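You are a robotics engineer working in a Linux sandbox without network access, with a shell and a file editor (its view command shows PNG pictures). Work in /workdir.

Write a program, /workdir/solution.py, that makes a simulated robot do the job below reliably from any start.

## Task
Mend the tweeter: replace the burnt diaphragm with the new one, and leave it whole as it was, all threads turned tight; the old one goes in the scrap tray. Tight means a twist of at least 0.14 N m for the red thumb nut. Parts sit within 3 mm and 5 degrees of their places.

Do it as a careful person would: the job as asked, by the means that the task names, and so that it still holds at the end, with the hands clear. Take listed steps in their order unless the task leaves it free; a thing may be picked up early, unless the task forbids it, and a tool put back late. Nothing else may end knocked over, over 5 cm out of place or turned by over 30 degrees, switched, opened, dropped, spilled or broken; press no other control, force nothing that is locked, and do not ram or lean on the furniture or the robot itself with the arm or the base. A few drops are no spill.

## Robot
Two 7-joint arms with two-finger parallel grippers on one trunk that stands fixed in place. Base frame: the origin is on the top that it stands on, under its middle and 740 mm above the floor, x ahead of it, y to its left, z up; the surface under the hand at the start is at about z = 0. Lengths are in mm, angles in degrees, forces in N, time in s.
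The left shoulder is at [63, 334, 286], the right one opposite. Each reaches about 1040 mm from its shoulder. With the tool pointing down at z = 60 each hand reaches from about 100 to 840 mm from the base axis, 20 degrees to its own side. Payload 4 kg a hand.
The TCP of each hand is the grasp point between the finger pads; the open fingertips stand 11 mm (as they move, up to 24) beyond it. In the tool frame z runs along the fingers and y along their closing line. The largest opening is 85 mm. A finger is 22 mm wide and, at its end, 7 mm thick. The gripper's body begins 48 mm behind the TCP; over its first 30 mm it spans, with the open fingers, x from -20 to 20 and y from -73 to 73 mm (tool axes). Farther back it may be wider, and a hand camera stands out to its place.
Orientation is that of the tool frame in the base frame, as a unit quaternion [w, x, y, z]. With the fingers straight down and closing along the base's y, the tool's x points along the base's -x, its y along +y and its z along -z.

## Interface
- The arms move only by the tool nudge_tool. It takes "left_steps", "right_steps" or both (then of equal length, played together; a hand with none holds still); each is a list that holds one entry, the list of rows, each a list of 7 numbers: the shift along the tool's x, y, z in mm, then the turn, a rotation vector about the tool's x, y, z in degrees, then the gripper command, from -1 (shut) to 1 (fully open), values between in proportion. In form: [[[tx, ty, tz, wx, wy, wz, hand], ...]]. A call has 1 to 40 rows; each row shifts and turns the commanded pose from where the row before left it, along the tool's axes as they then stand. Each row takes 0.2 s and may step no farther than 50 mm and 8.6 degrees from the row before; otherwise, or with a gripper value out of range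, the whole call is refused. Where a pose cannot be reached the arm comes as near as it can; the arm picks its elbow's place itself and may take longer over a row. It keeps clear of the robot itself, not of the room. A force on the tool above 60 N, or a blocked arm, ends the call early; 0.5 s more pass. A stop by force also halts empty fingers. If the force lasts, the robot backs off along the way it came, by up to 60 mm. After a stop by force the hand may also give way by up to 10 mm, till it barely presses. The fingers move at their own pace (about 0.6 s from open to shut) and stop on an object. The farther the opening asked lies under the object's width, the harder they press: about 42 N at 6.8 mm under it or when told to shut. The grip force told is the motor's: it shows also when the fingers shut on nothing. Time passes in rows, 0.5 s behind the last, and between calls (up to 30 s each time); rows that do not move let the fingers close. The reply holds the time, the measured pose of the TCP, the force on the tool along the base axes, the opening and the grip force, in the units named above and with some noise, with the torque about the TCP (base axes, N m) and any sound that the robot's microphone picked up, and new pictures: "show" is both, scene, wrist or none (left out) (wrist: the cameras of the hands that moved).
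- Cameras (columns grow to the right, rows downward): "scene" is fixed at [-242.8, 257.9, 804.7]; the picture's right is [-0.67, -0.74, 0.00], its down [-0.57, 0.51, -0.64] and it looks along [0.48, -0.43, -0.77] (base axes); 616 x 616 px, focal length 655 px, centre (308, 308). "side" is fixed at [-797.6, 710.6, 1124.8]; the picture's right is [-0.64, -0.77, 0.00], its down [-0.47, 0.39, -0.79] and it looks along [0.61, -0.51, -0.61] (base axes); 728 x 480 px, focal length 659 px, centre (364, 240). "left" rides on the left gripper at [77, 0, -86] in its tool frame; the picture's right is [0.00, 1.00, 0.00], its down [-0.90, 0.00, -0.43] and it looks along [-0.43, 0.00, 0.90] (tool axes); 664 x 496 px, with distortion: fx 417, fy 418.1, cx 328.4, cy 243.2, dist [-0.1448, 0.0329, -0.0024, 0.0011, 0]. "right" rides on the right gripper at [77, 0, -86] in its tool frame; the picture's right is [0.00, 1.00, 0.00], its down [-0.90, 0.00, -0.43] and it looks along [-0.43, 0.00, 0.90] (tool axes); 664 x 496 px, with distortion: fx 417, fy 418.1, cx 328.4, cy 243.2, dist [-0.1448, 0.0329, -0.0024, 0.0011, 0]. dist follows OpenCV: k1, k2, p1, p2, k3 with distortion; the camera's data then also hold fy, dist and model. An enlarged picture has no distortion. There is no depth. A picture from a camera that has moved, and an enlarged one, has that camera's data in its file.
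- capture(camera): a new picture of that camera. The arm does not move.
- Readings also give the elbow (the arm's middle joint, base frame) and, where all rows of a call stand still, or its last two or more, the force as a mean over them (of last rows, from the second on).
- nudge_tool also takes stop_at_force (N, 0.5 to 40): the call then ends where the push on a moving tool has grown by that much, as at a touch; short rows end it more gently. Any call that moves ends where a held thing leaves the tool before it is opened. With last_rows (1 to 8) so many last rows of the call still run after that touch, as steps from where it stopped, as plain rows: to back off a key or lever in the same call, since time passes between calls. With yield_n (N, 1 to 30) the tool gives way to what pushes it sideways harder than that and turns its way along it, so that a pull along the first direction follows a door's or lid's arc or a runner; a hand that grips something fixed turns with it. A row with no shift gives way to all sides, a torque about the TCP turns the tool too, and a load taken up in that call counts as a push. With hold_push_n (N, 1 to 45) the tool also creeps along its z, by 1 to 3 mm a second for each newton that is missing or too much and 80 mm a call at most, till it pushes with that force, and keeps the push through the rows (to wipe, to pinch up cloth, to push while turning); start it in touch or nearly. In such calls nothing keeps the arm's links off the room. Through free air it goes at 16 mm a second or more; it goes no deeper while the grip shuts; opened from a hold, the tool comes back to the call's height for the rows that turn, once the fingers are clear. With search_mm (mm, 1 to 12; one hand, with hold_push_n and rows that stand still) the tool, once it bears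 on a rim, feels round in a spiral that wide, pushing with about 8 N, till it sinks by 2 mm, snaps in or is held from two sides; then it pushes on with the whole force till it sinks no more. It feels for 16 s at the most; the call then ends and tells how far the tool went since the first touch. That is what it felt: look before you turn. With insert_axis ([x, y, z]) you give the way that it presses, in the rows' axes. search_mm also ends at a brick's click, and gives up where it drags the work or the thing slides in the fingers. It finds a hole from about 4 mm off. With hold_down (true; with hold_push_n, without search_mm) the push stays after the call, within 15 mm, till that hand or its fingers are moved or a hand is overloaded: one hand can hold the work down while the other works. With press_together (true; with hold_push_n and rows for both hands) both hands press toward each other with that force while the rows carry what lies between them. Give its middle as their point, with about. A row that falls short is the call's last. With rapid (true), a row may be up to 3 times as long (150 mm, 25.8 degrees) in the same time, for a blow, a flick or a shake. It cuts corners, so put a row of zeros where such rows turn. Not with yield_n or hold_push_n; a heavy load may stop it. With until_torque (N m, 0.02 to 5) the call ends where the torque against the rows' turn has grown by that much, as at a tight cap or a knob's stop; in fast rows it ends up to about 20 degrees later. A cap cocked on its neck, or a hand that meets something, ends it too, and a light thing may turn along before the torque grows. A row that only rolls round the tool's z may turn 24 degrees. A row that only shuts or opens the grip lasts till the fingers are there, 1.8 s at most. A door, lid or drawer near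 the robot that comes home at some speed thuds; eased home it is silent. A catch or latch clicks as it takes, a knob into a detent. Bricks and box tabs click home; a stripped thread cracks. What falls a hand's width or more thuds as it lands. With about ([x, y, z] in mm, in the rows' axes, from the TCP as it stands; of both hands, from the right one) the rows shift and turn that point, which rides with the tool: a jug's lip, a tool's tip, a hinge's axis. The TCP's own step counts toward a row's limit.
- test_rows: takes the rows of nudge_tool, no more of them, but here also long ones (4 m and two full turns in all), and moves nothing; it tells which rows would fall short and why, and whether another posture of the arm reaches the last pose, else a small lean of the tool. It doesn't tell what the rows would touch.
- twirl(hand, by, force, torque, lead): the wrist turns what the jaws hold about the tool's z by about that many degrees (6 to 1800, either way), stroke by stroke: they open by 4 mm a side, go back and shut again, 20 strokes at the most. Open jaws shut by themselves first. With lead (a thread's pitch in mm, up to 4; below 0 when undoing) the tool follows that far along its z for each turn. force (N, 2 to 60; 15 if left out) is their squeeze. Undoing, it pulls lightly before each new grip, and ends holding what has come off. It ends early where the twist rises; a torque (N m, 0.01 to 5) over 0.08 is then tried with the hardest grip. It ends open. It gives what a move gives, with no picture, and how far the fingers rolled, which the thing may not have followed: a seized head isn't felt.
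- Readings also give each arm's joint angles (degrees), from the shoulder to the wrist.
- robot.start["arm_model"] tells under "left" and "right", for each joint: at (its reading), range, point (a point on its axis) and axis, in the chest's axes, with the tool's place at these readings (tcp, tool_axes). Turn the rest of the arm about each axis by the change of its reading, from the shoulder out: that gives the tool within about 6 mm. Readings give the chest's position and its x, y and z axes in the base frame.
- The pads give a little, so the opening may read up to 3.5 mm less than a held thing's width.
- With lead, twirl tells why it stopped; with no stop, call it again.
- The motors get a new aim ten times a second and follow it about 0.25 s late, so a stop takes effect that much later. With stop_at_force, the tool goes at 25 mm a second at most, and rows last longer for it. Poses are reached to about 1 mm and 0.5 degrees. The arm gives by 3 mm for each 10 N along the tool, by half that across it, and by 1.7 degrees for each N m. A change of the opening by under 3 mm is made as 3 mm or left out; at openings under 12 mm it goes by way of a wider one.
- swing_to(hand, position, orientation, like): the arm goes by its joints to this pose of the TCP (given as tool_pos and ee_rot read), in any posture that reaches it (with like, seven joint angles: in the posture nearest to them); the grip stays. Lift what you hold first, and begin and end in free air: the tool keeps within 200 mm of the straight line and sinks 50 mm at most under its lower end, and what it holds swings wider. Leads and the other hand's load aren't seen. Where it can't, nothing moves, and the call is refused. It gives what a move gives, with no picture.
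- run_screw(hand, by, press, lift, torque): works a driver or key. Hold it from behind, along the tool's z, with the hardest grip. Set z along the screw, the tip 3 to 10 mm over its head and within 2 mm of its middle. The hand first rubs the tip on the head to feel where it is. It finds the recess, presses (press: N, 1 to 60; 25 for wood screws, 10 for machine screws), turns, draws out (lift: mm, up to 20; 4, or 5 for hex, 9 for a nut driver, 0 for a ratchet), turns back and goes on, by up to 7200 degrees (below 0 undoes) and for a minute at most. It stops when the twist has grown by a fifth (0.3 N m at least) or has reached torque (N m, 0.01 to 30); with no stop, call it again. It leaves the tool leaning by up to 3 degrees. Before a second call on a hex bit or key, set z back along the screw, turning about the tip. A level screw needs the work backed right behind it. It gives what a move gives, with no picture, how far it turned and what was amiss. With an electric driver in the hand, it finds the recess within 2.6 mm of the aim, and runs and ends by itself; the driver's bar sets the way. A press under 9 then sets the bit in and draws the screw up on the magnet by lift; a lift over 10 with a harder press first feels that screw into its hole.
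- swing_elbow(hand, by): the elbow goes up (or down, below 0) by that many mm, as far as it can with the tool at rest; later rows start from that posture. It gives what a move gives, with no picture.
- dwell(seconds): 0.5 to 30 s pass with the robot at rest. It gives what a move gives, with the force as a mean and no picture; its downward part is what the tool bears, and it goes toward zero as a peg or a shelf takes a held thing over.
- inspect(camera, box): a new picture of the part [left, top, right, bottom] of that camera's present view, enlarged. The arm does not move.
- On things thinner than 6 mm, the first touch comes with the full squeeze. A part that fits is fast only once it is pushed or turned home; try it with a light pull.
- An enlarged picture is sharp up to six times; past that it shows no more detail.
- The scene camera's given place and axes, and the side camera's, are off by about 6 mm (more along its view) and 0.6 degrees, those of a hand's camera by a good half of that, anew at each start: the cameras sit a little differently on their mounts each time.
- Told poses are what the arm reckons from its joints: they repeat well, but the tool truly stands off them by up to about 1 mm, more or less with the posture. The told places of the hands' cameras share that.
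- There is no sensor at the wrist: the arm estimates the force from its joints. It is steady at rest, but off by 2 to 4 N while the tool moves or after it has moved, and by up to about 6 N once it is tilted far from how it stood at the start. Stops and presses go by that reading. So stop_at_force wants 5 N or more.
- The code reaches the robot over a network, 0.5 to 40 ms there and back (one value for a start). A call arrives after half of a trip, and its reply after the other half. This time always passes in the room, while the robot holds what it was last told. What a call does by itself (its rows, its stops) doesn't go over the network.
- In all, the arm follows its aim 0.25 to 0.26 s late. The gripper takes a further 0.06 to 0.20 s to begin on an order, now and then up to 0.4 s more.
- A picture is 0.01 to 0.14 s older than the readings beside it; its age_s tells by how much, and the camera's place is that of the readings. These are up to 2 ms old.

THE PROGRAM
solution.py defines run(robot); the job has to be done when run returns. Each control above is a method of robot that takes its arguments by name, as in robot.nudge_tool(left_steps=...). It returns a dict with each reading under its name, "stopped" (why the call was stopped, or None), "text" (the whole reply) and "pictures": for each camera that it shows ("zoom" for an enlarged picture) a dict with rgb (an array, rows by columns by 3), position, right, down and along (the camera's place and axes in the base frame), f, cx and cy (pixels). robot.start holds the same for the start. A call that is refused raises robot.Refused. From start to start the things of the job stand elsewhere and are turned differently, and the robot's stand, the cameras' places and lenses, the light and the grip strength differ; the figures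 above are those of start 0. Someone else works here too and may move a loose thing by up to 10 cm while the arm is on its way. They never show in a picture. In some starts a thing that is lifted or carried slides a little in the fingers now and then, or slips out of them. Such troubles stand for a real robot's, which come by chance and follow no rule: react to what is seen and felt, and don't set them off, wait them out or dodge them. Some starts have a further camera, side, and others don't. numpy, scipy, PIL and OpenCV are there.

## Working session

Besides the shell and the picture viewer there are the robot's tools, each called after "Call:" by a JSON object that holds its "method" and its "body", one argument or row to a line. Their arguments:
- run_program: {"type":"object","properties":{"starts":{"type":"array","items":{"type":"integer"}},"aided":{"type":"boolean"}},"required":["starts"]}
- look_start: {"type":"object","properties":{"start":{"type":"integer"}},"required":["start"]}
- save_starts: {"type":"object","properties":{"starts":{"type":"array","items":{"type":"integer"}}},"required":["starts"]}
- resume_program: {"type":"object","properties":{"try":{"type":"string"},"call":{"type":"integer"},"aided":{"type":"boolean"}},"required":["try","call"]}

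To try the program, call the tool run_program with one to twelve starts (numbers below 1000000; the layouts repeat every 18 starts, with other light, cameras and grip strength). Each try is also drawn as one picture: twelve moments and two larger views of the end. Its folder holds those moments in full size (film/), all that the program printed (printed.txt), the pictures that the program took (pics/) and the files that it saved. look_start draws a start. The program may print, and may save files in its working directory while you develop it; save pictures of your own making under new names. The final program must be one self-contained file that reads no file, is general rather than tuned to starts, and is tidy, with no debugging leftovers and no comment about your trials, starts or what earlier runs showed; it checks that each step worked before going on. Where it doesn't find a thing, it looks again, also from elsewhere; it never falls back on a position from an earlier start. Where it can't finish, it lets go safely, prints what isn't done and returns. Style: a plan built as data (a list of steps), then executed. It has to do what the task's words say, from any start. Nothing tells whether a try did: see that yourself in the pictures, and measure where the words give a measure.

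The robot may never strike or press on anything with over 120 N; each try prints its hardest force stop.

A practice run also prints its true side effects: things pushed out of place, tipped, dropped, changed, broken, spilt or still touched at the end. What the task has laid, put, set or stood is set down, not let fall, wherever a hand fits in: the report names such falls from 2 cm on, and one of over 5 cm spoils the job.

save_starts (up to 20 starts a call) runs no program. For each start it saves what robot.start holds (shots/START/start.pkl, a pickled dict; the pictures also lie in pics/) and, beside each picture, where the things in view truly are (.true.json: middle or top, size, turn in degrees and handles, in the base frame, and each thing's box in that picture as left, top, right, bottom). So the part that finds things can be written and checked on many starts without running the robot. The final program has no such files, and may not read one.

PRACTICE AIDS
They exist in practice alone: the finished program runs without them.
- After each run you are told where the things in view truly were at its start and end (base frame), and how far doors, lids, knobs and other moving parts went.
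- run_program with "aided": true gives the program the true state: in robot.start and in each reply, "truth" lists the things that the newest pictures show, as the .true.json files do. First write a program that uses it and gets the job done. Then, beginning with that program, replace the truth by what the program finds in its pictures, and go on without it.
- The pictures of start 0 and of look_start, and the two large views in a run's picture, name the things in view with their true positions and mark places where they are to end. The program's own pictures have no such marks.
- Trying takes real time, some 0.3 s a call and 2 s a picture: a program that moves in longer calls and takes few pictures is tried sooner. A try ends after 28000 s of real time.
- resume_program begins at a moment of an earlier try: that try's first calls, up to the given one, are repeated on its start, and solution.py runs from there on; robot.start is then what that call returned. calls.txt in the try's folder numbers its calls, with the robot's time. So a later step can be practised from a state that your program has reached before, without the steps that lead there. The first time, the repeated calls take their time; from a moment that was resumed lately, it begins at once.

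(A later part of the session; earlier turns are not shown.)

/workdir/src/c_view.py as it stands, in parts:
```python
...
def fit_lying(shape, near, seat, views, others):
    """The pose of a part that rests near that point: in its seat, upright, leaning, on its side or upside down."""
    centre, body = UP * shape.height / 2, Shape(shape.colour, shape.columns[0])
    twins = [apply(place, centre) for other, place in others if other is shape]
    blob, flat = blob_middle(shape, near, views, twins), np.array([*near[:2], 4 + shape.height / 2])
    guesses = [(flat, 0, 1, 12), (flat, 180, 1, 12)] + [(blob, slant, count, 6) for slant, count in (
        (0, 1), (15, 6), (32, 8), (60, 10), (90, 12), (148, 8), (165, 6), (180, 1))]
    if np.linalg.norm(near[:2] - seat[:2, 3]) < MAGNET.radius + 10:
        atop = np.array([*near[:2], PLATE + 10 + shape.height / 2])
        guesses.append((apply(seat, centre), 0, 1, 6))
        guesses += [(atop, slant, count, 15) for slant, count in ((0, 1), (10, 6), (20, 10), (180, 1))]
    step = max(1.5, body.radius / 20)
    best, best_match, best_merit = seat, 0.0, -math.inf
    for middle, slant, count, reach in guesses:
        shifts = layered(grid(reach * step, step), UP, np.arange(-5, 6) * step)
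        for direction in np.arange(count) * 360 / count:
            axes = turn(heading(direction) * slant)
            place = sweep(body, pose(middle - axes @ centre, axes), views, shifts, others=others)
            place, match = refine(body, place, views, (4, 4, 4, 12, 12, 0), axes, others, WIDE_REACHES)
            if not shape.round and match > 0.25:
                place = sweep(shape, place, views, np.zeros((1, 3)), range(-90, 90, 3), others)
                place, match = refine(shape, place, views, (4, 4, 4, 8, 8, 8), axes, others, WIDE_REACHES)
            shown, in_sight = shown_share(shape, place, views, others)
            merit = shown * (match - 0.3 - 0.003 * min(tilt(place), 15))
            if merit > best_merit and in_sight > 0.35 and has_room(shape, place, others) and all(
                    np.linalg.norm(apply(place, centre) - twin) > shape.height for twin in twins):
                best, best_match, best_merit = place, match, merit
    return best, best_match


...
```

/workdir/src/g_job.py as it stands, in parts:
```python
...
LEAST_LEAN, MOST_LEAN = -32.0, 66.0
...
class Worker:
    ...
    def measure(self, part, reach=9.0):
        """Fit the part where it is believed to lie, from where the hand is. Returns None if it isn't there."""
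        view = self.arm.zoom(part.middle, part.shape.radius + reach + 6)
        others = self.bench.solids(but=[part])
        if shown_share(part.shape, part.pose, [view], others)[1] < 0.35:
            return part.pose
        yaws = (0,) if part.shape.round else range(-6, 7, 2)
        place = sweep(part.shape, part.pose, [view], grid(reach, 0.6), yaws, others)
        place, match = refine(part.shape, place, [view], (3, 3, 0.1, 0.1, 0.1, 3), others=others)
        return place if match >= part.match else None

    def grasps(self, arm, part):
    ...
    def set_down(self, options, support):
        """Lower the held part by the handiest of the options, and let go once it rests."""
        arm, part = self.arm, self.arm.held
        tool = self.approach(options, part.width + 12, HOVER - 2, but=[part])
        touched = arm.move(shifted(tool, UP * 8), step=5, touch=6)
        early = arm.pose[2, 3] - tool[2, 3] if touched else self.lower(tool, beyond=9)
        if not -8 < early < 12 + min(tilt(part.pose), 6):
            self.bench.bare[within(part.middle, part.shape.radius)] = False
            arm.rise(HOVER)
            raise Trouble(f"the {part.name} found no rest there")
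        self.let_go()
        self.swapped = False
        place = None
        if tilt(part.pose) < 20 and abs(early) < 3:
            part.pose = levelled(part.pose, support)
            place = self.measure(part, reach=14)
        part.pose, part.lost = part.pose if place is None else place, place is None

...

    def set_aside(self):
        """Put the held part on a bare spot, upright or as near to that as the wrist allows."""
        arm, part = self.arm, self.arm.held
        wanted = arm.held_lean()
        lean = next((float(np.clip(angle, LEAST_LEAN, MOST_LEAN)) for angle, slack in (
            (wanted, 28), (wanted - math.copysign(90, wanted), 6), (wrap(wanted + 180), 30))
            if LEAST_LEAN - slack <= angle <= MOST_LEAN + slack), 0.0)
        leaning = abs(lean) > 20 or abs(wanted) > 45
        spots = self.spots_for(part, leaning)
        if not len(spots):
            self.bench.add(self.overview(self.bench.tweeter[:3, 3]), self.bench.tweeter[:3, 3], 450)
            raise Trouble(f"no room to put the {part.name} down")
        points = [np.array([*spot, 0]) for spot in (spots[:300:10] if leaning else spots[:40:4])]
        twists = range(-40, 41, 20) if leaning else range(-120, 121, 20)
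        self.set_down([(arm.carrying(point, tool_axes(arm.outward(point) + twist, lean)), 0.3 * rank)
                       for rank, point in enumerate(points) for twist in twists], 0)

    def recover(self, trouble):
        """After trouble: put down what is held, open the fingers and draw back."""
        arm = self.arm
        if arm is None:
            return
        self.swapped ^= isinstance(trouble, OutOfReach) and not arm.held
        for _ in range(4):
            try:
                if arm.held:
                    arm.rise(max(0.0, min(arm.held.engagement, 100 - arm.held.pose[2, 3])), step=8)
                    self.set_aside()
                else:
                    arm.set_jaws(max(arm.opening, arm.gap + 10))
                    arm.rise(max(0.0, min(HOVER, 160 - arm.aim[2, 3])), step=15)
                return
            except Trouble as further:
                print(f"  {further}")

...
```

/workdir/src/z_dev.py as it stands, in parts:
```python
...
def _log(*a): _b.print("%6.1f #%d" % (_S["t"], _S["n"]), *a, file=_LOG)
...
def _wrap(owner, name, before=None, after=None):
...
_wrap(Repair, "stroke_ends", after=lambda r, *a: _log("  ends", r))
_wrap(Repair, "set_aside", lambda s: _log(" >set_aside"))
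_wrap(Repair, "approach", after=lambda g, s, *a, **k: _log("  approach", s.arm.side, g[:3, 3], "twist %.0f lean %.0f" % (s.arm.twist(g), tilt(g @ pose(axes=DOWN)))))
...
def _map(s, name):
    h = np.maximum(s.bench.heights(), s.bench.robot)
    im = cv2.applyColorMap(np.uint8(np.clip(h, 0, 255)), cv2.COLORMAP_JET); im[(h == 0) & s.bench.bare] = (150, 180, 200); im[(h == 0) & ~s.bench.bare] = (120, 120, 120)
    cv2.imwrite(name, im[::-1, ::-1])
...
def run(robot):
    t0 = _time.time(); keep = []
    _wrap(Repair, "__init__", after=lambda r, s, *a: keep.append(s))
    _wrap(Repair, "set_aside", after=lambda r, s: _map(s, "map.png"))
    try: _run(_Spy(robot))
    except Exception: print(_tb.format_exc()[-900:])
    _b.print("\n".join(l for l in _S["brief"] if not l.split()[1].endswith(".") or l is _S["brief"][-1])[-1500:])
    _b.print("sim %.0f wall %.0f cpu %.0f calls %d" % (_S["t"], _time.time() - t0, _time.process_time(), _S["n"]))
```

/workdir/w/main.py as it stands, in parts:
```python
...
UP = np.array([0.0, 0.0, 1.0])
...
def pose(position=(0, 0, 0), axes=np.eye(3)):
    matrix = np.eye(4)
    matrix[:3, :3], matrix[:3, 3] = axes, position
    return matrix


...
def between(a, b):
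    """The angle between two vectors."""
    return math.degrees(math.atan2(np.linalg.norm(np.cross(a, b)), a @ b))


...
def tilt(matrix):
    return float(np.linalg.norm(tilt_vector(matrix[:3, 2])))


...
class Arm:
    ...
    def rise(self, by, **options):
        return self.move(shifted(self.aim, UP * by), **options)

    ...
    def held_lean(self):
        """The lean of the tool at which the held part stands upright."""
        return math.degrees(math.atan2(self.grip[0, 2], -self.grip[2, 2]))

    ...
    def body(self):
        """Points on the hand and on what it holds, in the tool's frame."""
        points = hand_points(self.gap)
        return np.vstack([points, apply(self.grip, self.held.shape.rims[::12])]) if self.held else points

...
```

```bash
cd /workdir; sed -n 755,870p runs/024_start58/log.txt | cut -c1-230
```

```text
 989.0 #472  >examine clamp ring [354.68, -93.23, 29.38] yaw 32.9 tilt 89.8
1006.4 #474     nudge l 16 [375.4, -107.0, 95.6] F [-1.1, 0.0, -0.8] g 85.1 0.1 q [84, 54, 58, 85, -47, 67, 35]  
1006.4 #474   approach left [ 380.8 -108.    94.8] twist 0 lean 0
1006.4 #475     pic inspect {'camera': 'left', 'box': [111, 60, 517, 365]}
1010.6 #477     nudge l 16 [374.6, -122.3, 95.0] F [-0.1, 0.4, -0.2] g 85.1 0.1 q [90, 64, 74, 83, -61, 79, -59]  
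1010.6 #477   approach left [ 380.2 -123.5   94.8] twist 101 lean 0
1010.6 #478     pic inspect {'camera': 'left', 'box': [129, 63, 536, 368]}
1010.6 #478   lying RING from [ 387. -116.    8.] [353.33, -92.72, 29.37] yaw -14.3 tilt 90.1 match 0.94
1010.6 #478       TRUE clamp ring [355.0, -98.0, 29.0] -165.0 90 [-12.0, 70.0]
1010.6 #478 **     found clamp [355.0, -98.0, 29.0] tilt 90 
1010.6 #478  >reach_for clamp ring
1010.6 #478   arm_to_take left usual left [1, 7]
1029.7 #480     nudge l 25 [350.5, -101.9, 85.4] F [1.0, -0.7, -0.4] g 74.4 0.1 q [76, 71, 50, 47, -30, 104, 34]  
1029.7 #480   approach left [ 356.  -102.3   39.7] twist -19 lean 32
1029.7 #480  >measure clamp ring [353.33, -92.72, 29.37] yaw -14.3 tilt 90.1
1029.7 #481     pic inspect {'camera': 'left', 'box': [135, 88, 478, 346]}
1029.7 #481   refine RING [353.69, -92.32, 29.37] yaw -14.5 tilt 90.1 match 0.99
1029.7 #481       TRUE clamp ring [355.0, -98.0, 29.0] -165.0 90 [-12.0, 70.0]
1031.8 #482     nudge l 8 [351.4, -100.5, 47.7] F [1.0, -0.3, -1.2] g 74.4 0.1 q [76, 73, 49, 48, -31, 100, 33]  
1033.0 #483     nudge l 3 [357.2, -102.1, 39.7] F [-0.7, 0.0, 0.8] g 74.4 0.1 q [75, 74, 49, 46, -31, 101, 33]  
1034.5 #484     nudge l 1 [356.3, -102.9, 39.6] F [-0.5, -0.4, 0.4] g 56.2 21.7 q [75, 74, 49, 46, -31, 101, 33]  
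1035.5 #485     nudge l 2 [355.8, -102.6, 49.5] F [1.0, -0.1, -0.3] g 56.2 21.7 q [75, 74, 49, 46, -31, 101, 33]  
1035.5 #485  >set_aside
1035.5 #485     spots clamp ring margin 34 125 [[330.0, -44.0]]
1041.3 #487     nudge l 20 [349.5, -51.2, 54.8] F [-2.9, 1.5, -0.6] g 56.2 22.3 q [57, 64, 35, 143, -139, 94, 169]  
1041.3 #487   approach left [354.  -52.2  10.9] twist -20 lean 58
1043.2 #488     nudge l 8 [349.3, -51.9, 31.6] F [-3.1, 2.8, 2.0] g 56.2 21.4 q [57, 68, 33, 142, -141, 96, 170] TOUCH 
1044.1 #489     nudge l 2 [348.6, -50.6, 77.4] F [-2.9, 2.0, -0.6] g 56.2 21.8 q [58, 59, 37, 145, -136, 91, 168]  
1044.1 #489 **   the clamp ring found no rest there
1044.8 #490     nudge l 1 [349.0, -50.9, 83.4] F [-2.7, 1.8, -1.8] g 56.2 21.7 q [58, 58, 37, 145, -135, 90, 167]  
1044.8 #490  >set_aside
1044.8 #490     spots clamp ring margin 34 66 [[420.0, 163.0]]
1044.8 #491     test left hand would fall short: row 4, 7, 10, 13, 25 (row 4: joint 4, 7 at its end (1 is at the shoulder); short by 10.0 mm and 4.0 degrees; another posture of the 
1044.8 #492     test left hand would fall short: row 22, 23, 25 (row 22: the arm would meet the robot's body; short by 5.0 mm and 2.0 degrees; another posture of the arm reaches the
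1052.7 #494     nudge l 32 [432.6, 143.0, 53.4] F [-1.8, 2.7, -0.5] g 56.2 18.9 q [80, 57, 19, 138, -68, -46, -22]  
1052.7 #494   approach left [437.1 142.4  10.9] twist 41 lean 58
1054.8 #495     nudge l 8 [433.6, 143.6, 28.9] F [-1.6, 1.4, -1.1] g 56.2 19.1 q [79, 62, 18, 136, -66, -47, -26] TOUCH 
1055.7 #496     nudge l 2 [432.8, 143.5, 74.3] F [-2.8, 2.1, -1.4] g 56.2 19.1 q [80, 53, 21, 139, -69, -45, -18]  
1055.7 #496 **   the clamp ring found no rest there
1056.3 #497     nudge l 1 [433.2, 143.6, 81.2] F [-2.2, 1.6, 0.0] g 56.2 19.1 q [81, 52, 22, 139, -70, -44, -16]  
1056.3 #497  >set_aside
1056.3 #497     spots clamp ring margin 34 18 [[357.0, 262.0]]
1056.3 #498     test left hand would fall short: row 5, 7, 8 (row 5: joint 4 at its end (1 is at the shoulder); short by 17.0 mm and 1.0 degrees; no clear posture reaches the last p
1056.3 #499     test left hand would fall short: row 11, 12, 13, 14, 15 (row 11: joint 4 at its end (1 is at the shoulder); short by 5.0 mm and 0.0 degrees; no clear posture reaches
1056.3 #500     test left hand would fall short: row 20, 21, 22, 23 (row 20: joint 4, 6 at its end (1 is at the shoulder); short by 11.0 mm and 0.0 degrees; no clear posture reaches
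1056.3 #501     test left hand would fall short: row 5, 6, 7, 8 (row 5: joint 4, 6 at its end (1 is at the shoulder); short by 10.0 mm and 0.0 degrees; no clear posture reaches the 
1056.3 #502     test left hand would fall short: row 11, 12, 14, 15 (row 11: joint 4 at its end (1 is at the shoulder); short by 13.0 mm and 0.0 degrees; no clear posture reaches th
1056.3 #503     test left hand would fall short: row 19, 20, 22, 23 (row 19: joint 4 at its end (1 is at the shoulder); short by 15.0 mm and 0.0 degrees; no clear posture reaches th
1056.3 #503 **   the left arm finds no way there
1057.8 #504     nudge l 1 [433.2, 143.4, 87.7] F [-1.5, 1.5, -0.5] g 56.2 19.1 q [81, 51, 22, 139, -70, -44, -15]  
1057.8 #504  >set_aside
1057.8 #504     spots clamp ring margin 34 18 [[357.0, 262.0]]
1057.8 #505     test left hand would fall short: row 5, 6, 7, 8 (row 5: joint 4 at its end (1 is at the shoulder); short by 18.0 mm and 1.0 degrees; no clear posture reaches the las
1057.8 #506     test left hand would fall short: row 12, 13, 14, 15 (row 12: joint 4, 6 at its end (1 is at the shoulder); short by 21.0 mm and 0.0 degrees; no clear posture reaches
1057.8 #507     test left hand would fall short: row 20, 21, 22, 23 (row 20: joint 4, 6 at its end (1 is at the shoulder); short by 11.0 mm and 0.0 degrees; no clear posture reaches
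1057.8 #508     test left hand would fall short: row 5, 6, 7, 8 (row 5: joint 4, 6 at its end (1 is at the shoulder); short by 11.0 mm and 0.0 degrees; no clear posture reaches the 
1057.8 #509     test left hand would fall short: row 11, 12, 14, 15 (row 11: joint 4 at its end (1 is at the shoulder); short by 13.0 mm and 0.0 degrees; no clear posture reaches th
1057.8 #510     test left hand would fall short: row 19, 20, 22, 23 (row 19: joint 4 at its end (1 is at the shoulder); short by 15.0 mm and 0.0 degrees; no clear posture reaches th
1057.8 #510 **   the left arm finds no way there
1059.3 #511     nudge l 1 [433.1, 143.4, 95.0] F [-2.2, 1.9, -1.1] g 56.2 19.2 q [82, 49, 23, 139, -71, -44, -13]  
1059.3 #511  >set_aside
1059.3 #511     spots clamp ring margin 34 18 [[357.0, 262.0]]
1059.3 #512     test left hand would fall short: row 5, 6, 7, 8 (row 5: joint 4, 6 at its end (1 is at the shoulder); short by 9.0 mm and 1.0 degrees; no clear posture reaches the l
1059.3 #513     test left hand would fall short: row 12, 13, 14, 15 (row 12: joint 4, 6 at its end (1 is at the shoulder); short by 23.0 mm and 1.0 degrees; no clear posture reaches
1059.3 #514     test left hand would fall short: row 19, 20, 21, 22, 23 (row 19: joint 4 at its end (1 is at the shoulder); short by 6.0 mm and 0.0 degrees; no clear posture reaches
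1059.3 #515     test left hand would fall short: row 5, 6, 7, 8 (row 5: joint 4, 6 at its end (1 is at the shoulder); short by 12.0 mm and 1.0 degrees; no clear posture reaches the 
1059.3 #516     test left hand would fall short: row 11, 12, 13, 14, 15, 16, 17 (row 11: joint 4 at its end (1 is at the shoulder); short by 13.0 mm and 0.0 degrees; no clear postur
1059.3 #517     test left hand would fall short: row 19, 20, 21, 22, 23 (row 19: joint 4 at its end (1 is at the shoulder); short by 15.0 mm and 0.0 degrees; no clear posture reache
1059.3 #517 **   the left arm finds no way there
1059.3 #517 **   the clamp ring is still in the hand
1060.7 #518     nudge l 1 [433.3, 143.7, 101.9] F [-2.5, 2.5, -0.9] g 56.2 19.0 q [82, 48, 23, 139, -72, -43, -11]  
1060.7 #518  >set_aside
1060.7 #518     spots clamp ring margin 34 18 [[357.0, 262.0]]
1060.7 #519     test left hand would fall short: row 5, 6, 7, 8 (row 5: joint 4 at its end (1 is at the shoulder); short by 18.0 mm and 1.0 degrees; no clear posture reaches the las
1060.7 #520     test left hand would fall short: row 11, 12, 13, 14, 15 (row 11: joint 4 at its end (1 is at the shoulder); short by 5.0 mm and 0.0 degrees; no clear posture reaches
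1060.7 #521     test left hand would fall short: row 20, 21, 22, 23 (row 20: joint 4, 6 at its end (1 is at the shoulder); short by 16.0 mm and 0.0 degrees; no clear posture reaches
1060.7 #522     test left hand would fall short: row 5, 6, 7, 8 (row 5: joint 4, 6 at its end (1 is at the shoulder); short by 12.0 mm and 1.0 degrees; no clear posture reaches the 
1060.7 #523     test left hand would fall short: row 11, 12, 13, 14, 15, 16, 17 (row 11: joint 4 at its end (1 is at the shoulder); short by 13.0 mm and 0.0 degrees; no clear postur
1060.7 #524     test left hand would fall short: row 19, 20, 22, 23 (row 19: joint 4 at its end (1 is at the shoulder); short by 15.0 mm and 0.0 degrees; no clear posture reaches th
1060.7 #524 **   the left arm finds no way there
1062.2 #525     nudge l 1 [433.3, 143.4, 108.8] F [-2.4, 1.6, -2.4] g 56.2 18.9 q [82, 47, 24, 140, -73, -43, -10]  
1062.2 #525  >set_aside
1062.2 #525     spots clamp ring margin 34 18 [[357.0, 262.0]]
1062.2 #526     test left hand would fall short: row 6, 7, 8, 9, 10, 11 (row 6: joint 4, 6 at its end (1 is at the shoulder); short by 12.0 mm and 1.0 degrees; no clear posture reac
1062.2 #527     test left hand would fall short: row 11, 12, 13, 14, 15 (row 11: joint 4 at its end (1 is at the shoulder); short by 5.0 mm and 0.0 degrees; no clear posture reaches
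1062.2 #528     test left hand would fall short: row 21, 22, 23, 24, 25, 26 (row 21: joint 4, 6 at its end (1 is at the shoulder); short by 19.0 mm and 0.0 degrees; no clear posture
1062.2 #529     test left hand would fall short: row 6, 7, 8, 9, 10, 11 (row 6: joint 4, 6 at its end (1 is at the shoulder); short by 19.0 mm and 1.0 degrees; no clear posture reac
1062.2 #530     test left hand would fall short: row 11, 12, 13, 14, 15, 16, 17 (row 11: joint 4 at its end (1 is at the shoulder); short by 13.0 mm and 0.0 degrees; no clear postur
1062.2 #531     test left hand would fall short: row 20, 21, 22, 23, 24, 25, 26 (row 20: joint 4, 6 at its end (1 is at the shoulder); short by 10.0 mm and 0.0 degrees; no clear pos
1062.2 #531 **   the left arm finds no way there
1063.8 #532     nudge l 1 [433.3, 143.8, 111.1] F [-2.3, 1.6, -0.9] g 56.2 18.7 q [82, 46, 24, 140, -73, -43, -9]  
1063.8 #532  >set_aside
1063.8 #532     spots clamp ring margin 34 18 [[357.0, 262.0]]
1063.8 #533     test left hand would fall short: row 6, 7, 8, 9, 10, 11 (row 6: joint 4, 6 at its end (1 is at the shoulder); short by 12.0 mm and 1.0 degrees; no clear posture reac
1063.8 #534     test left hand would fall short: row 11, 12, 13, 14, 15 (row 11: joint 4 at its end (1 is at the shoulder); short by 5.0 mm and 0.0 degrees; no clear posture reaches
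1063.8 #535     test left hand would fall short: row 21, 22, 23, 24, 25, 26 (row 21: joint 4, 6 at its end (1 is at the shoulder); short by 19.0 mm and 0.0 degrees; no clear posture
1063.8 #536     test left hand would fall short: row 6, 7, 8, 9, 10, 11 (row 6: joint 4, 6 at its end (1 is at the shoulder); short by 19.0 mm and 1.0 degrees; no clear posture reac
1063.8 #537     test left hand would fall short: row 11, 12, 13, 14, 15, 16, 17 (row 11: joint 4 at its end (1 is at the shoulder); short by 13.0 mm and 0.0 degrees; no clear postur
1063.8 #538     test left hand would fall short: row 20, 21, 22, 23, 24, 25, 26 (row 20: joint 4, 6 at its end (1 is at the shoulder); short by 10.0 mm and 0.0 degrees; no clear pos
1063.8 #538 **   the left arm finds no way there
1065.3 #539     nudge l 1 [433.4, 143.8, 111.0] F [-2.5, 1.6, -1.0] g 56.2 19.3 q [82, 46, 24, 140, -73, -43, -9]  
1065.3 #539  >set_aside
1065.3 #539     spots clamp ring margin 34 18 [[357.0, 262.0]]
1065.3 #540     test left hand would fall short: row 6, 7, 8, 9, 10, 11 (row 6: joint 4, 6 at its end (1 is at the shoulder); short by 12.0 mm and 1.0 degrees; no clear posture reac
1065.3 #541     test left hand would fall short: row 11, 12, 13, 14, 15 (row 11: joint 4 at its end (1 is at the shoulder); short by 5.0 mm and 0.0 degrees; no clear posture reaches
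1065.3 #542     test left hand would fall short: row 21, 22, 23, 24, 25, 26 (row 21: joint 4, 6 at its end (1 is at the shoulder); short by 19.0 mm and 0.0 degrees; no clear posture
1065.3 #543     test left hand would fall short: row 6, 7, 8, 9, 10, 11 (row 6: joint 4, 6 at its end (1 is at the shoulder); short by 19.0 mm and 1.0 degrees; no clear posture reac
1065.3 #544     test left hand would fall short: row 11, 12, 13, 14, 15, 16, 17 (row 11: joint 4 at its end (1 is at the shoulder); short by 13.0 mm and 0.0 degrees; no clear postur
1065.3 #545     test left hand would fall short: row 20, 21, 22, 23, 24, 25, 26 (row 20: joint 4, 6 at its end (1 is at the shoulder); short by 10.0 mm and 0.0 degrees; no clear pos
1065.3 #545 **   the left arm finds no way there
1070.2 #546     nudge l 22 [433.7, 143.8, 29.1] F [-2.3, 2.4, -1.3] g 56.2 18.5 q [79, 62, 18, 136, -66, -47, -26] TOUCH 
1070.2 #546   let_go clamp ring [443.68, 146.31, 18.26] yaw 73.8 tilt 0.2
1071.2 #547     nudge l 1 [433.7, 143.8, 29.0] F [-2.4, 2.4, -1.4] g 70.7 0.1 q [79, 62, 18, 136, -66, -47, -26]  
1072.2 #548     nudge l 3 [433.2, 143.4, 74.5] F [-2.9, 1.0, -0.4] g 70.7 0.0 q [81, 53, 21, 139, -69, -44, -18]  
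1072.2 #548 ** Not done: put the clamp ring back; put the cover back; screw the first nut tight; screw the second nut tight; see that the burnt diaphragm is still in the tray; draw the hand back.
```

```bash
cd /workdir; python3 - <<'E'
import re
def sub(f, a, b):
    s = open(f).read(); assert s.count(a) == 1, (f, a, s.count(a)); open(f, "w").write(s.replace(a, b))
sub("src/c_view.py", """    guesses = [(flat, 0, 1, 12), (flat, 180, 1, 12)] + [(blob, slant, count, 6) for slant, count in (
        (0, 1), (15, 6), (32, 8), (60, 10), (90, 12), (148, 8), (165, 6), (180, 1))]
""", """    guesses = [(flat, 0, 1, 12), (flat, 180, 1, 12), (np.array([*near[:2], body.radius]), 90, 14, 8)]
    guesses += [(blob, slant, count, 6) for slant, count in (
        (0, 1), (15, 6), (32, 8), (60, 10), (90, 12), (148, 8), (165, 6), (180, 1))]
""")
sub("src/g_job.py", """        if not -8 < early < 12 + min(tilt(part.pose), 6):
""", """        aslant = max(tilt(part.pose), between(tool[:3, 2], -UP)) > 20  # then an edge or a finger may bear first
        if not -8 < early < (24 if aslant else 14):
""")
sub("src/g_job.py", """    def set_aside(self):
        \"\"\"Put the held part on a bare spot, upright or as near to that as the wrist allows.\"\"\"
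        arm, part = self.arm, self.arm.held
        wanted = arm.held_lean()
        lean = next((float(np.clip(angle, LEAST_LEAN, MOST_LEAN)) for angle, slack in (
""", """    def set_aside(self, share_of_lean=1.0):
        \"\"\"Put the held part on a bare spot, upright or as near to that as the wrist allows.\"\"\"
        arm, part = self.arm, self.arm.held
        wanted = arm.held_lean()
        lean = share_of_lean * next((float(np.clip(angle, LEAST_LEAN, MOST_LEAN)) for angle, slack in (
""")
sub("src/g_job.py", """        twists = range(-40, 41, 20) if leaning else range(-120, 121, 20)
""", """        twists = range(-40, 41, 20) if leaning else range(-120, 121, 20)
        if abs(wanted - lean + 90) < 30:  # with its top toward the arm it could not be stood up afterwards
            twists = (-115, -100, -85, 85, 100, 115)
""")
sub("src/g_job.py", """        for _ in range(4):
            try:
                if arm.held:
                    arm.rise(max(0.0, min(arm.held.engagement, 100 - arm.held.pose[2, 3])), step=8)
                    self.set_aside()
""", """        for share_of_lean in (1, 1, 0.5, 0):
            try:
                if arm.held:
                    arm.rise(max(0.0, min(arm.held.engagement, 100 - arm.held.pose[2, 3])), step=8)
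                    self.set_aside(share_of_lean)
""")
sub("src/z_dev.py", """_wrap(Repair, "set_aside", lambda s: _log(" >set_aside"))""", """_wrap(Repair, "set_aside", lambda s, *a: _log(" >set_aside", "held_lean %.0f" % s.arm.held_lean(), a))""")
sub("src/z_dev.py", """after=lambda r, s: _map(s, "map.png"))""", """after=lambda r, s, *a: _map(s, "map.png"))""")
E
w/build w/drop5.py; grep -n -E '\*\*' runs/024_start68/log.txt | cut -c1-160 | tail -40
```

```text
1864 solution.py
1:   0.0 #0 ** 1. find the tweeter
39:  35.3 #26 ** 2. find the scrap tray
48:  43.5 #31 ** 3. have the new diaphragm within reach
70:  57.1 #42 **     found new d [286.0, -307.0, 16.0] tilt 0 
72:  57.1 #42 ** 4. take off the first nut
137: 190.7 #91 ** 5. take off the second nut
202: 309.9 #140 ** 6. take off the cover
228: 328.5 #154 ** 7. take off the clamp ring
254: 347.5 #168 ** 8. put the burnt diaphragm in the scrap tray
282: 368.2 #185 ** 9. seat the new diaphragm
297: 385.1 #195 **   DROPPED new diaphragm at [207.0, -54.0, 99.0]
326: 436.3 #212 **     found new d [228.0, -112.0, 20.0] tilt 151 
344: 463.0 #221 **     found new d [228.0, -113.0, 22.0] tilt 151 
362: 490.9 #230 **     found new d [228.0, -112.0, 21.0] tilt 151 
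380: 516.1 #239 **     found new d [229.0, -112.0, 19.0] tilt 152 
398: 543.1 #248 **     found new d [228.0, -112.0, 21.0] tilt 151 
406: 561.4 #251 **   the new diaphragm can't be made out
421: 572.3 #259 **     found new d [229.0, -113.0, 22.0] tilt 151 
439: 598.4 #268 **     found new d [228.0, -112.0, 21.0] tilt 151 
457: 623.5 #277 **     found new d [229.0, -112.0, 21.0] tilt 151 
475: 648.3 #286 **     found new d [228.0, -113.0, 22.0] tilt 151 
493: 672.3 #295 **     found new d [228.0, -112.0, 21.0] tilt 151 
501: 688.6 #298 **   the new diaphragm can't be made out
516: 699.1 #306 **     found new d [228.0, -112.0, 21.0] tilt 150 
534: 726.4 #315 **     found new d [229.0, -112.0, 21.0] tilt 151 
552: 753.8 #324 **     found new d [228.0, -112.0, 21.0] tilt 150 
585: 795.2 #343 **     found new d [343.0, -218.0, 27.0] tilt 90 
618: 841.0 #362 **     found new d [337.0, -225.0, 8.0] tilt 0 
662: 887.2 #388 ** 10. put the clamp ring back
677: 901.0 #398 **   DROPPED clamp ring at [231.0, -198.0, 55.0]
690: 909.3 #406 **     found clamp [228.0, -195.0, 6.0] tilt 0 
745: 962.2 #438 ** 11. put the cover back
791: 998.6 #464 ** 12. screw the first nut tight
828:1028.9 #482 **     found first [123.0, -135.0, 6.0] tilt 0 
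923:1185.7 #550 ** 13. screw the second nut tight
939:1199.2 #559 **   DROPPED second nut at [245.0, -41.0, 90.0]
955:1208.2 #567 **     found secon [252.0, -40.0, 6.0] tilt 0 
1050:1365.3 #635 ** 14. see that the burnt diaphragm is still in the tray
1057:1368.9 #639 ** 15. draw the hand back
1061:1376.3 #642 ** The tweeter is mended.
```

```bash
cd /workdir; sed -n '320,350p;550,590p' runs/024_start68/log.txt | cut -c1-200; sed -n 200,215p runs/024_start68/calls.txt | cut -c1-150; ls runs/024_start68/pics | head -80 | tr '\n' ' '
```

```text
 432.1 #209     pic inspect {'camera': 'left', 'box': [134, 68, 508, 348]}
 436.3 #211     nudge l 16 [220.6, -120.2, 94.2] F [0.4, 3.2, -1.7] g 84.8 0.0 q [56, 39, -22, 97, 19, 48, -117]  
 436.3 #211   approach left [ 221.2 -119.    94.8] twist 101 lean 0
 436.3 #212     pic inspect {'camera': 'left', 'box': [135, 64, 509, 344]}
 436.3 #212   lying NEW_DIAPHRAGM from [ 231. -113.    8.] [224.05, -111.17, 27.42] yaw -27.6 tilt 150.9 match 0.66
 436.3 #212       TRUE new diaphragm [230.0, -112.0, 19.0] 21.0 150 [-6.0, 44.0]
 436.3 #212 **     found new d [228.0, -112.0, 20.0] tilt 151 
 436.3 #212   arm_to_take left usual left [104, 104]
 454.4 #214     nudge l 13 [233.2, -114.2, 75.9] F [-0.3, 1.3, 0.3] g 65.9 0.0 q [35, 63, -44, 73, 14, 77, -58]  
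 454.4 #214   approach left [ 233.2 -113.6   31.7] twist 54 lean 32
 454.4 #214  >measure new diaphragm [224.05, -111.17, 27.42] yaw -27.6 tilt 150.9
 454.4 #215     pic inspect {'camera': 'left', 'box': [173, 95, 470, 318]}
 454.4 #215   refine NEW_DIAPHRAGM [225.05, -111.05, 27.42] yaw -27.7 tilt 150.9 match 0.43
 454.4 #215       TRUE new diaphragm [230.0, -112.0, 19.0] 21.0 150 [-6.0, 44.0]
 454.4 #215  >find new diaphragm
 454.4 #215  >examine new diaphragm [224.05, -111.17, 27.42] yaw -27.6 tilt 150.9
 458.6 #217     nudge l 14 [223.9, -102.0, 94.5] F [0.9, 1.2, -1.4] g 84.8 0.0 q [39, 46, -50, 99, 42, 55, -36]  
 458.6 #217   approach left [ 223.9 -101.5   94.8] twist 0 lean 0
 458.6 #218     pic inspect {'camera': 'left', 'box': [137, 68, 510, 347]}
 463.0 #220     nudge l 17 [217.1, -119.0, 94.0] F [0.7, 3.0, 0.1] g 84.8 0.0 q [56, 39, -23, 97, 20, 48, -118]  
 463.0 #220   approach left [ 218.2 -118.2   94.8] twist 101 lean 0
 463.0 #221     pic inspect {'camera': 'left', 'box': [137, 64, 511, 345]}
 463.0 #221   lying NEW_DIAPHRAGM from [ 228.  -112.2    8. ] [224.44, -112.03, 28.98] yaw -25.3 tilt 150.6 match 0.64
 463.0 #221       TRUE new diaphragm [230.0, -112.0, 19.0] 21.0 150 [-6.0, 44.0]
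 463.0 #221 **     found new d [228.0, -113.0, 22.0] tilt 151 
 463.0 #221   arm_to_take left usual left [103, 104]
 482.6 #223     nudge l 14 [233.7, -115.2, 77.3] F [0.6, 1.6, -0.5] g 65.9 0.1 q [34, 63, -45, 73, 14, 76, -60]  
 482.6 #223   approach left [ 233.7 -114.3   33.3] twist 55 lean 32
 482.6 #223  >measure new diaphragm [224.44, -112.03, 28.98] yaw -25.3 tilt 150.6
 482.6 #224     pic inspect {'camera': 'left', 'box': [172, 96, 469, 319]}
 482.6 #224   refine NEW_DIAPHRAGM [225.55, -112.4, 28.97] yaw -26.2 tilt 150.6 match 0.46
 753.8 #324   lying NEW_DIAPHRAGM from [ 228.6 -112.4    8. ] [224.33, -111.09, 28.67] yaw -27.5 tilt 150.3 match 0.59
 753.8 #324       TRUE new diaphragm [230.0, -112.0, 19.0] 21.0 150 [-6.0, 44.0]
 753.8 #324 **     found new d [228.0, -112.0, 21.0] tilt 150 
 753.8 #324   arm_to_take left usual left [103, 103]
 772.0 #326     nudge l 13 [233.4, -114.7, 77.6] F [0.9, 1.5, 0.7] g 65.9 0.0 q [27, 78, -77, 72, 42, 87, -79]  
 772.0 #326   approach left [ 233.6 -113.5   33. ] twist 54 lean 32
 772.0 #326  >measure new diaphragm [224.33, -111.09, 28.67] yaw -27.5 tilt 150.3
 772.0 #327     pic inspect {'camera': 'left', 'box': [171, 94, 468, 317]}
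 772.0 #327   refine NEW_DIAPHRAGM [226.0, -112.55, 28.67] yaw -28.0 tilt 150.3 match 0.56
 772.0 #327       TRUE new diaphragm [230.0, -112.0, 19.0] 21.0 150 [-6.0, 44.0]
 774.3 #328     nudge l 8 [233.9, -115.9, 39.3] F [1.7, 2.6, 0.0] g 65.9 0.1 q [27, 81, -75, 72, 45, 84, -77]  
 775.2 #329     nudge l 2 [235.7, -114.9, 33.9] F [1.4, 3.1, 1.6] g 65.9 0.3 q [27, 81, -75, 72, 45, 84, -77]  
 776.9 #330     nudge l 1 [235.6, -115.3, 34.3] F [2.3, 2.8, 3.1] g 49.9 25.9 q [27, 82, -74, 72, 45, 84, -77]  
 777.8 #331     nudge l 2 [236.0, -115.0, 43.5] F [1.0, 1.6, -1.8] g 49.9 26.1 q [27, 80, -75, 72, 44, 85, -77]  
 777.8 #331  >set_aside
 777.8 #331     spots new diaphragm margin 34 70 [[348.0, -215.0]]
 782.9 #333     nudge l 20 [343.8, -208.2, 79.4] F [1.5, 3.2, -0.4] g 49.9 26.2 q [24, 67, -72, 101, 97, 56, -68]  
 782.9 #333   approach left [ 344.1 -207.5   36.5] twist -0 lean 28
 784.8 #334     nudge l 7 [342.9, -208.0, 43.2] F [-0.1, 2.3, -0.7] g 49.9 25.4 q [25, 70, -69, 102, 102, 54, -72]  
 786.6 #335     nudge l 8 [342.8, -208.0, 38.2] F [0.9, 2.8, -0.4] g 49.6 25.9 q [25, 71, -69, 102, 103, 54, -72] TOUCH 
 786.6 #335   lower 1.75
 786.6 #335   let_go new diaphragm [342.76, -207.96, 26.73] yaw -75.0 tilt 90.0
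 787.5 #336     nudge l 1 [342.8, -207.9, 38.2] F [1.0, 2.3, -1.2] g 62.1 0.1 q [25, 71, -69, 102, 103, 54, -72]  
 788.6 #337     nudge l 3 [343.6, -208.1, 83.2] F [-0.1, 2.0, -3.9] g 62.1 0.1 q [24, 66, -72, 101, 96, 56, -68]  
 788.6 #337  >reach_for new diaphragm
 788.6 #337  >find new diaphragm
 788.6 #337  >examine new diaphragm [342.76, -207.96, 26.73] yaw -75.0 tilt 90.0
 791.0 #339     nudge l 5 [340.1, -205.6, 94.9] F [1.4, 2.1, -0.7] g 84.8 0.1 q [36, 71, -74, 65, 65, 84, -35]  
 791.0 #339   approach left [ 341.3 -205.3   94.8] twist 0 lean 0
 791.0 #340     pic inspect {'camera': 'left', 'box': [134, 66, 506, 345]}
 795.2 #342     nudge l 16 [336.4, -223.2, 95.1] F [1.0, 3.1, 0.3] g 84.8 0.1 q [41, 66, -60, 62, 54, 78, -130]  
 795.2 #342   approach left [ 337.6 -222.6   94.8] twist 101 lean 0
 795.2 #343     pic inspect {'camera': 'left', 'box': [138, 64, 510, 343]}
 795.2 #343   lying NEW_DIAPHRAGM from [ 346.7 -215.5    8. ] [338.97, -210.11, 26.82] yaw -2.1 tilt 89.8 match 0.65
 795.2 #343       TRUE new diaphragm [344.0, -218.0, 25.0] 28.0 90 [-8.0, 58.0]
 795.2 #343 **     found new d [343.0, -218.0, 27.0] tilt 90 
 795.2 #343   arm_to_take left usual left [23, 5]
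 815.2 #345     nudge l 18 [343.2, -220.7, 83.9] F [1.1, 2.4, 1.7] g 65.9 0.1 q [52, 79, -68, 28, 61, 106, -16]  
 815.2 #345   approach left [ 344.2 -220.1   38.2] twist 1 lean 16
 815.2 #345  >measure new diaphragm [338.97, -210.11, 26.82] yaw -2.1 tilt 89.8
 815.2 #346     pic inspect {'camera': 'left', 'box': [181, 126, 460, 335]}
200 389.2 s inspect
201 389.7 s test_rows
202 393.4 s nudge_tool
203 393.4 s inspect
204 423.4 s test_rows
205 428.0 s nudge_tool
206 428.0 s capture
207 429.1 s test_rows
208 432.1 s nudge_tool
209 432.1 s inspect
210 432.6 s test_rows
211 436.3 s nudge_tool
212 436.3 s inspect
213 451.3 s test_rows
214 454.4 s nudge_tool
215 454.4 s inspect
000_left.json 000_left.png 000_right.json 000_right.png 000_scene.json 000_scene.png 000_side.json 000_side.png 001_scene.json 001_scene.png 002_side.json 002_side.png 011_left.json 011_left.png 015_left.json 015_left.png 016_zoom.json 016_zoom.png 017_left.json 017_left.png 020_zoom.json 020_zoom.png 021_left.json 021_left.png 025_zoom.json 025_zoom.png 026_left.json 026_left.png 029_zoom.json 029_zoom.png 030_left.json 030_left.png 032_scene.json 032_scene.png 033_side.json 033_side.png 037_left.json 037_left.png 038_scene.json 038_scene.png 039_side.json 039_side.png 042_left.json 042_left.png 046_zoom.json 046_zoom.png 050_zoom.json 050_zoom.png 054_zoom.json 054_zoom.png 114_zoom.json 114_zoom.png 117_zoom.json 117_zoom.png 172_zoom.json 172_zoom.png 175_zoom.json 175_zoom.png 187_zoom.json 187_zoom.png 190_zoom.json 190_zoom.png 202_zoom.json 202_zoom.png 205_zoom.json 205_zoom.png 212_left.json 212_left.png 220_zoom.json 220_zoom.png 223_zoom.json 223_zoom.png 236_zoom.json 236_zoom.png 239_zoom.json 239_zoom.png 243_left.json 243_left.png 246_zoom.json 246_zoom.png 
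```

```bash
cd /workdir; python3 - <<'E'
def sub(f, a, b):
    s = open(f).read(); assert s.count(a) == 1, (f, a, s.count(a)); open(f, "w").write(s.replace(a, b))
sub("src/g_job.py", """        return place if match >= part.match else None
""", """        least = part.match * (1 if tilt(place) < 45 else 0.72)  # an underside shows fewer edges
        return place if match >= least else None
""")
E
w/build w/drop5.py
```

```text
1865 solution.py
```

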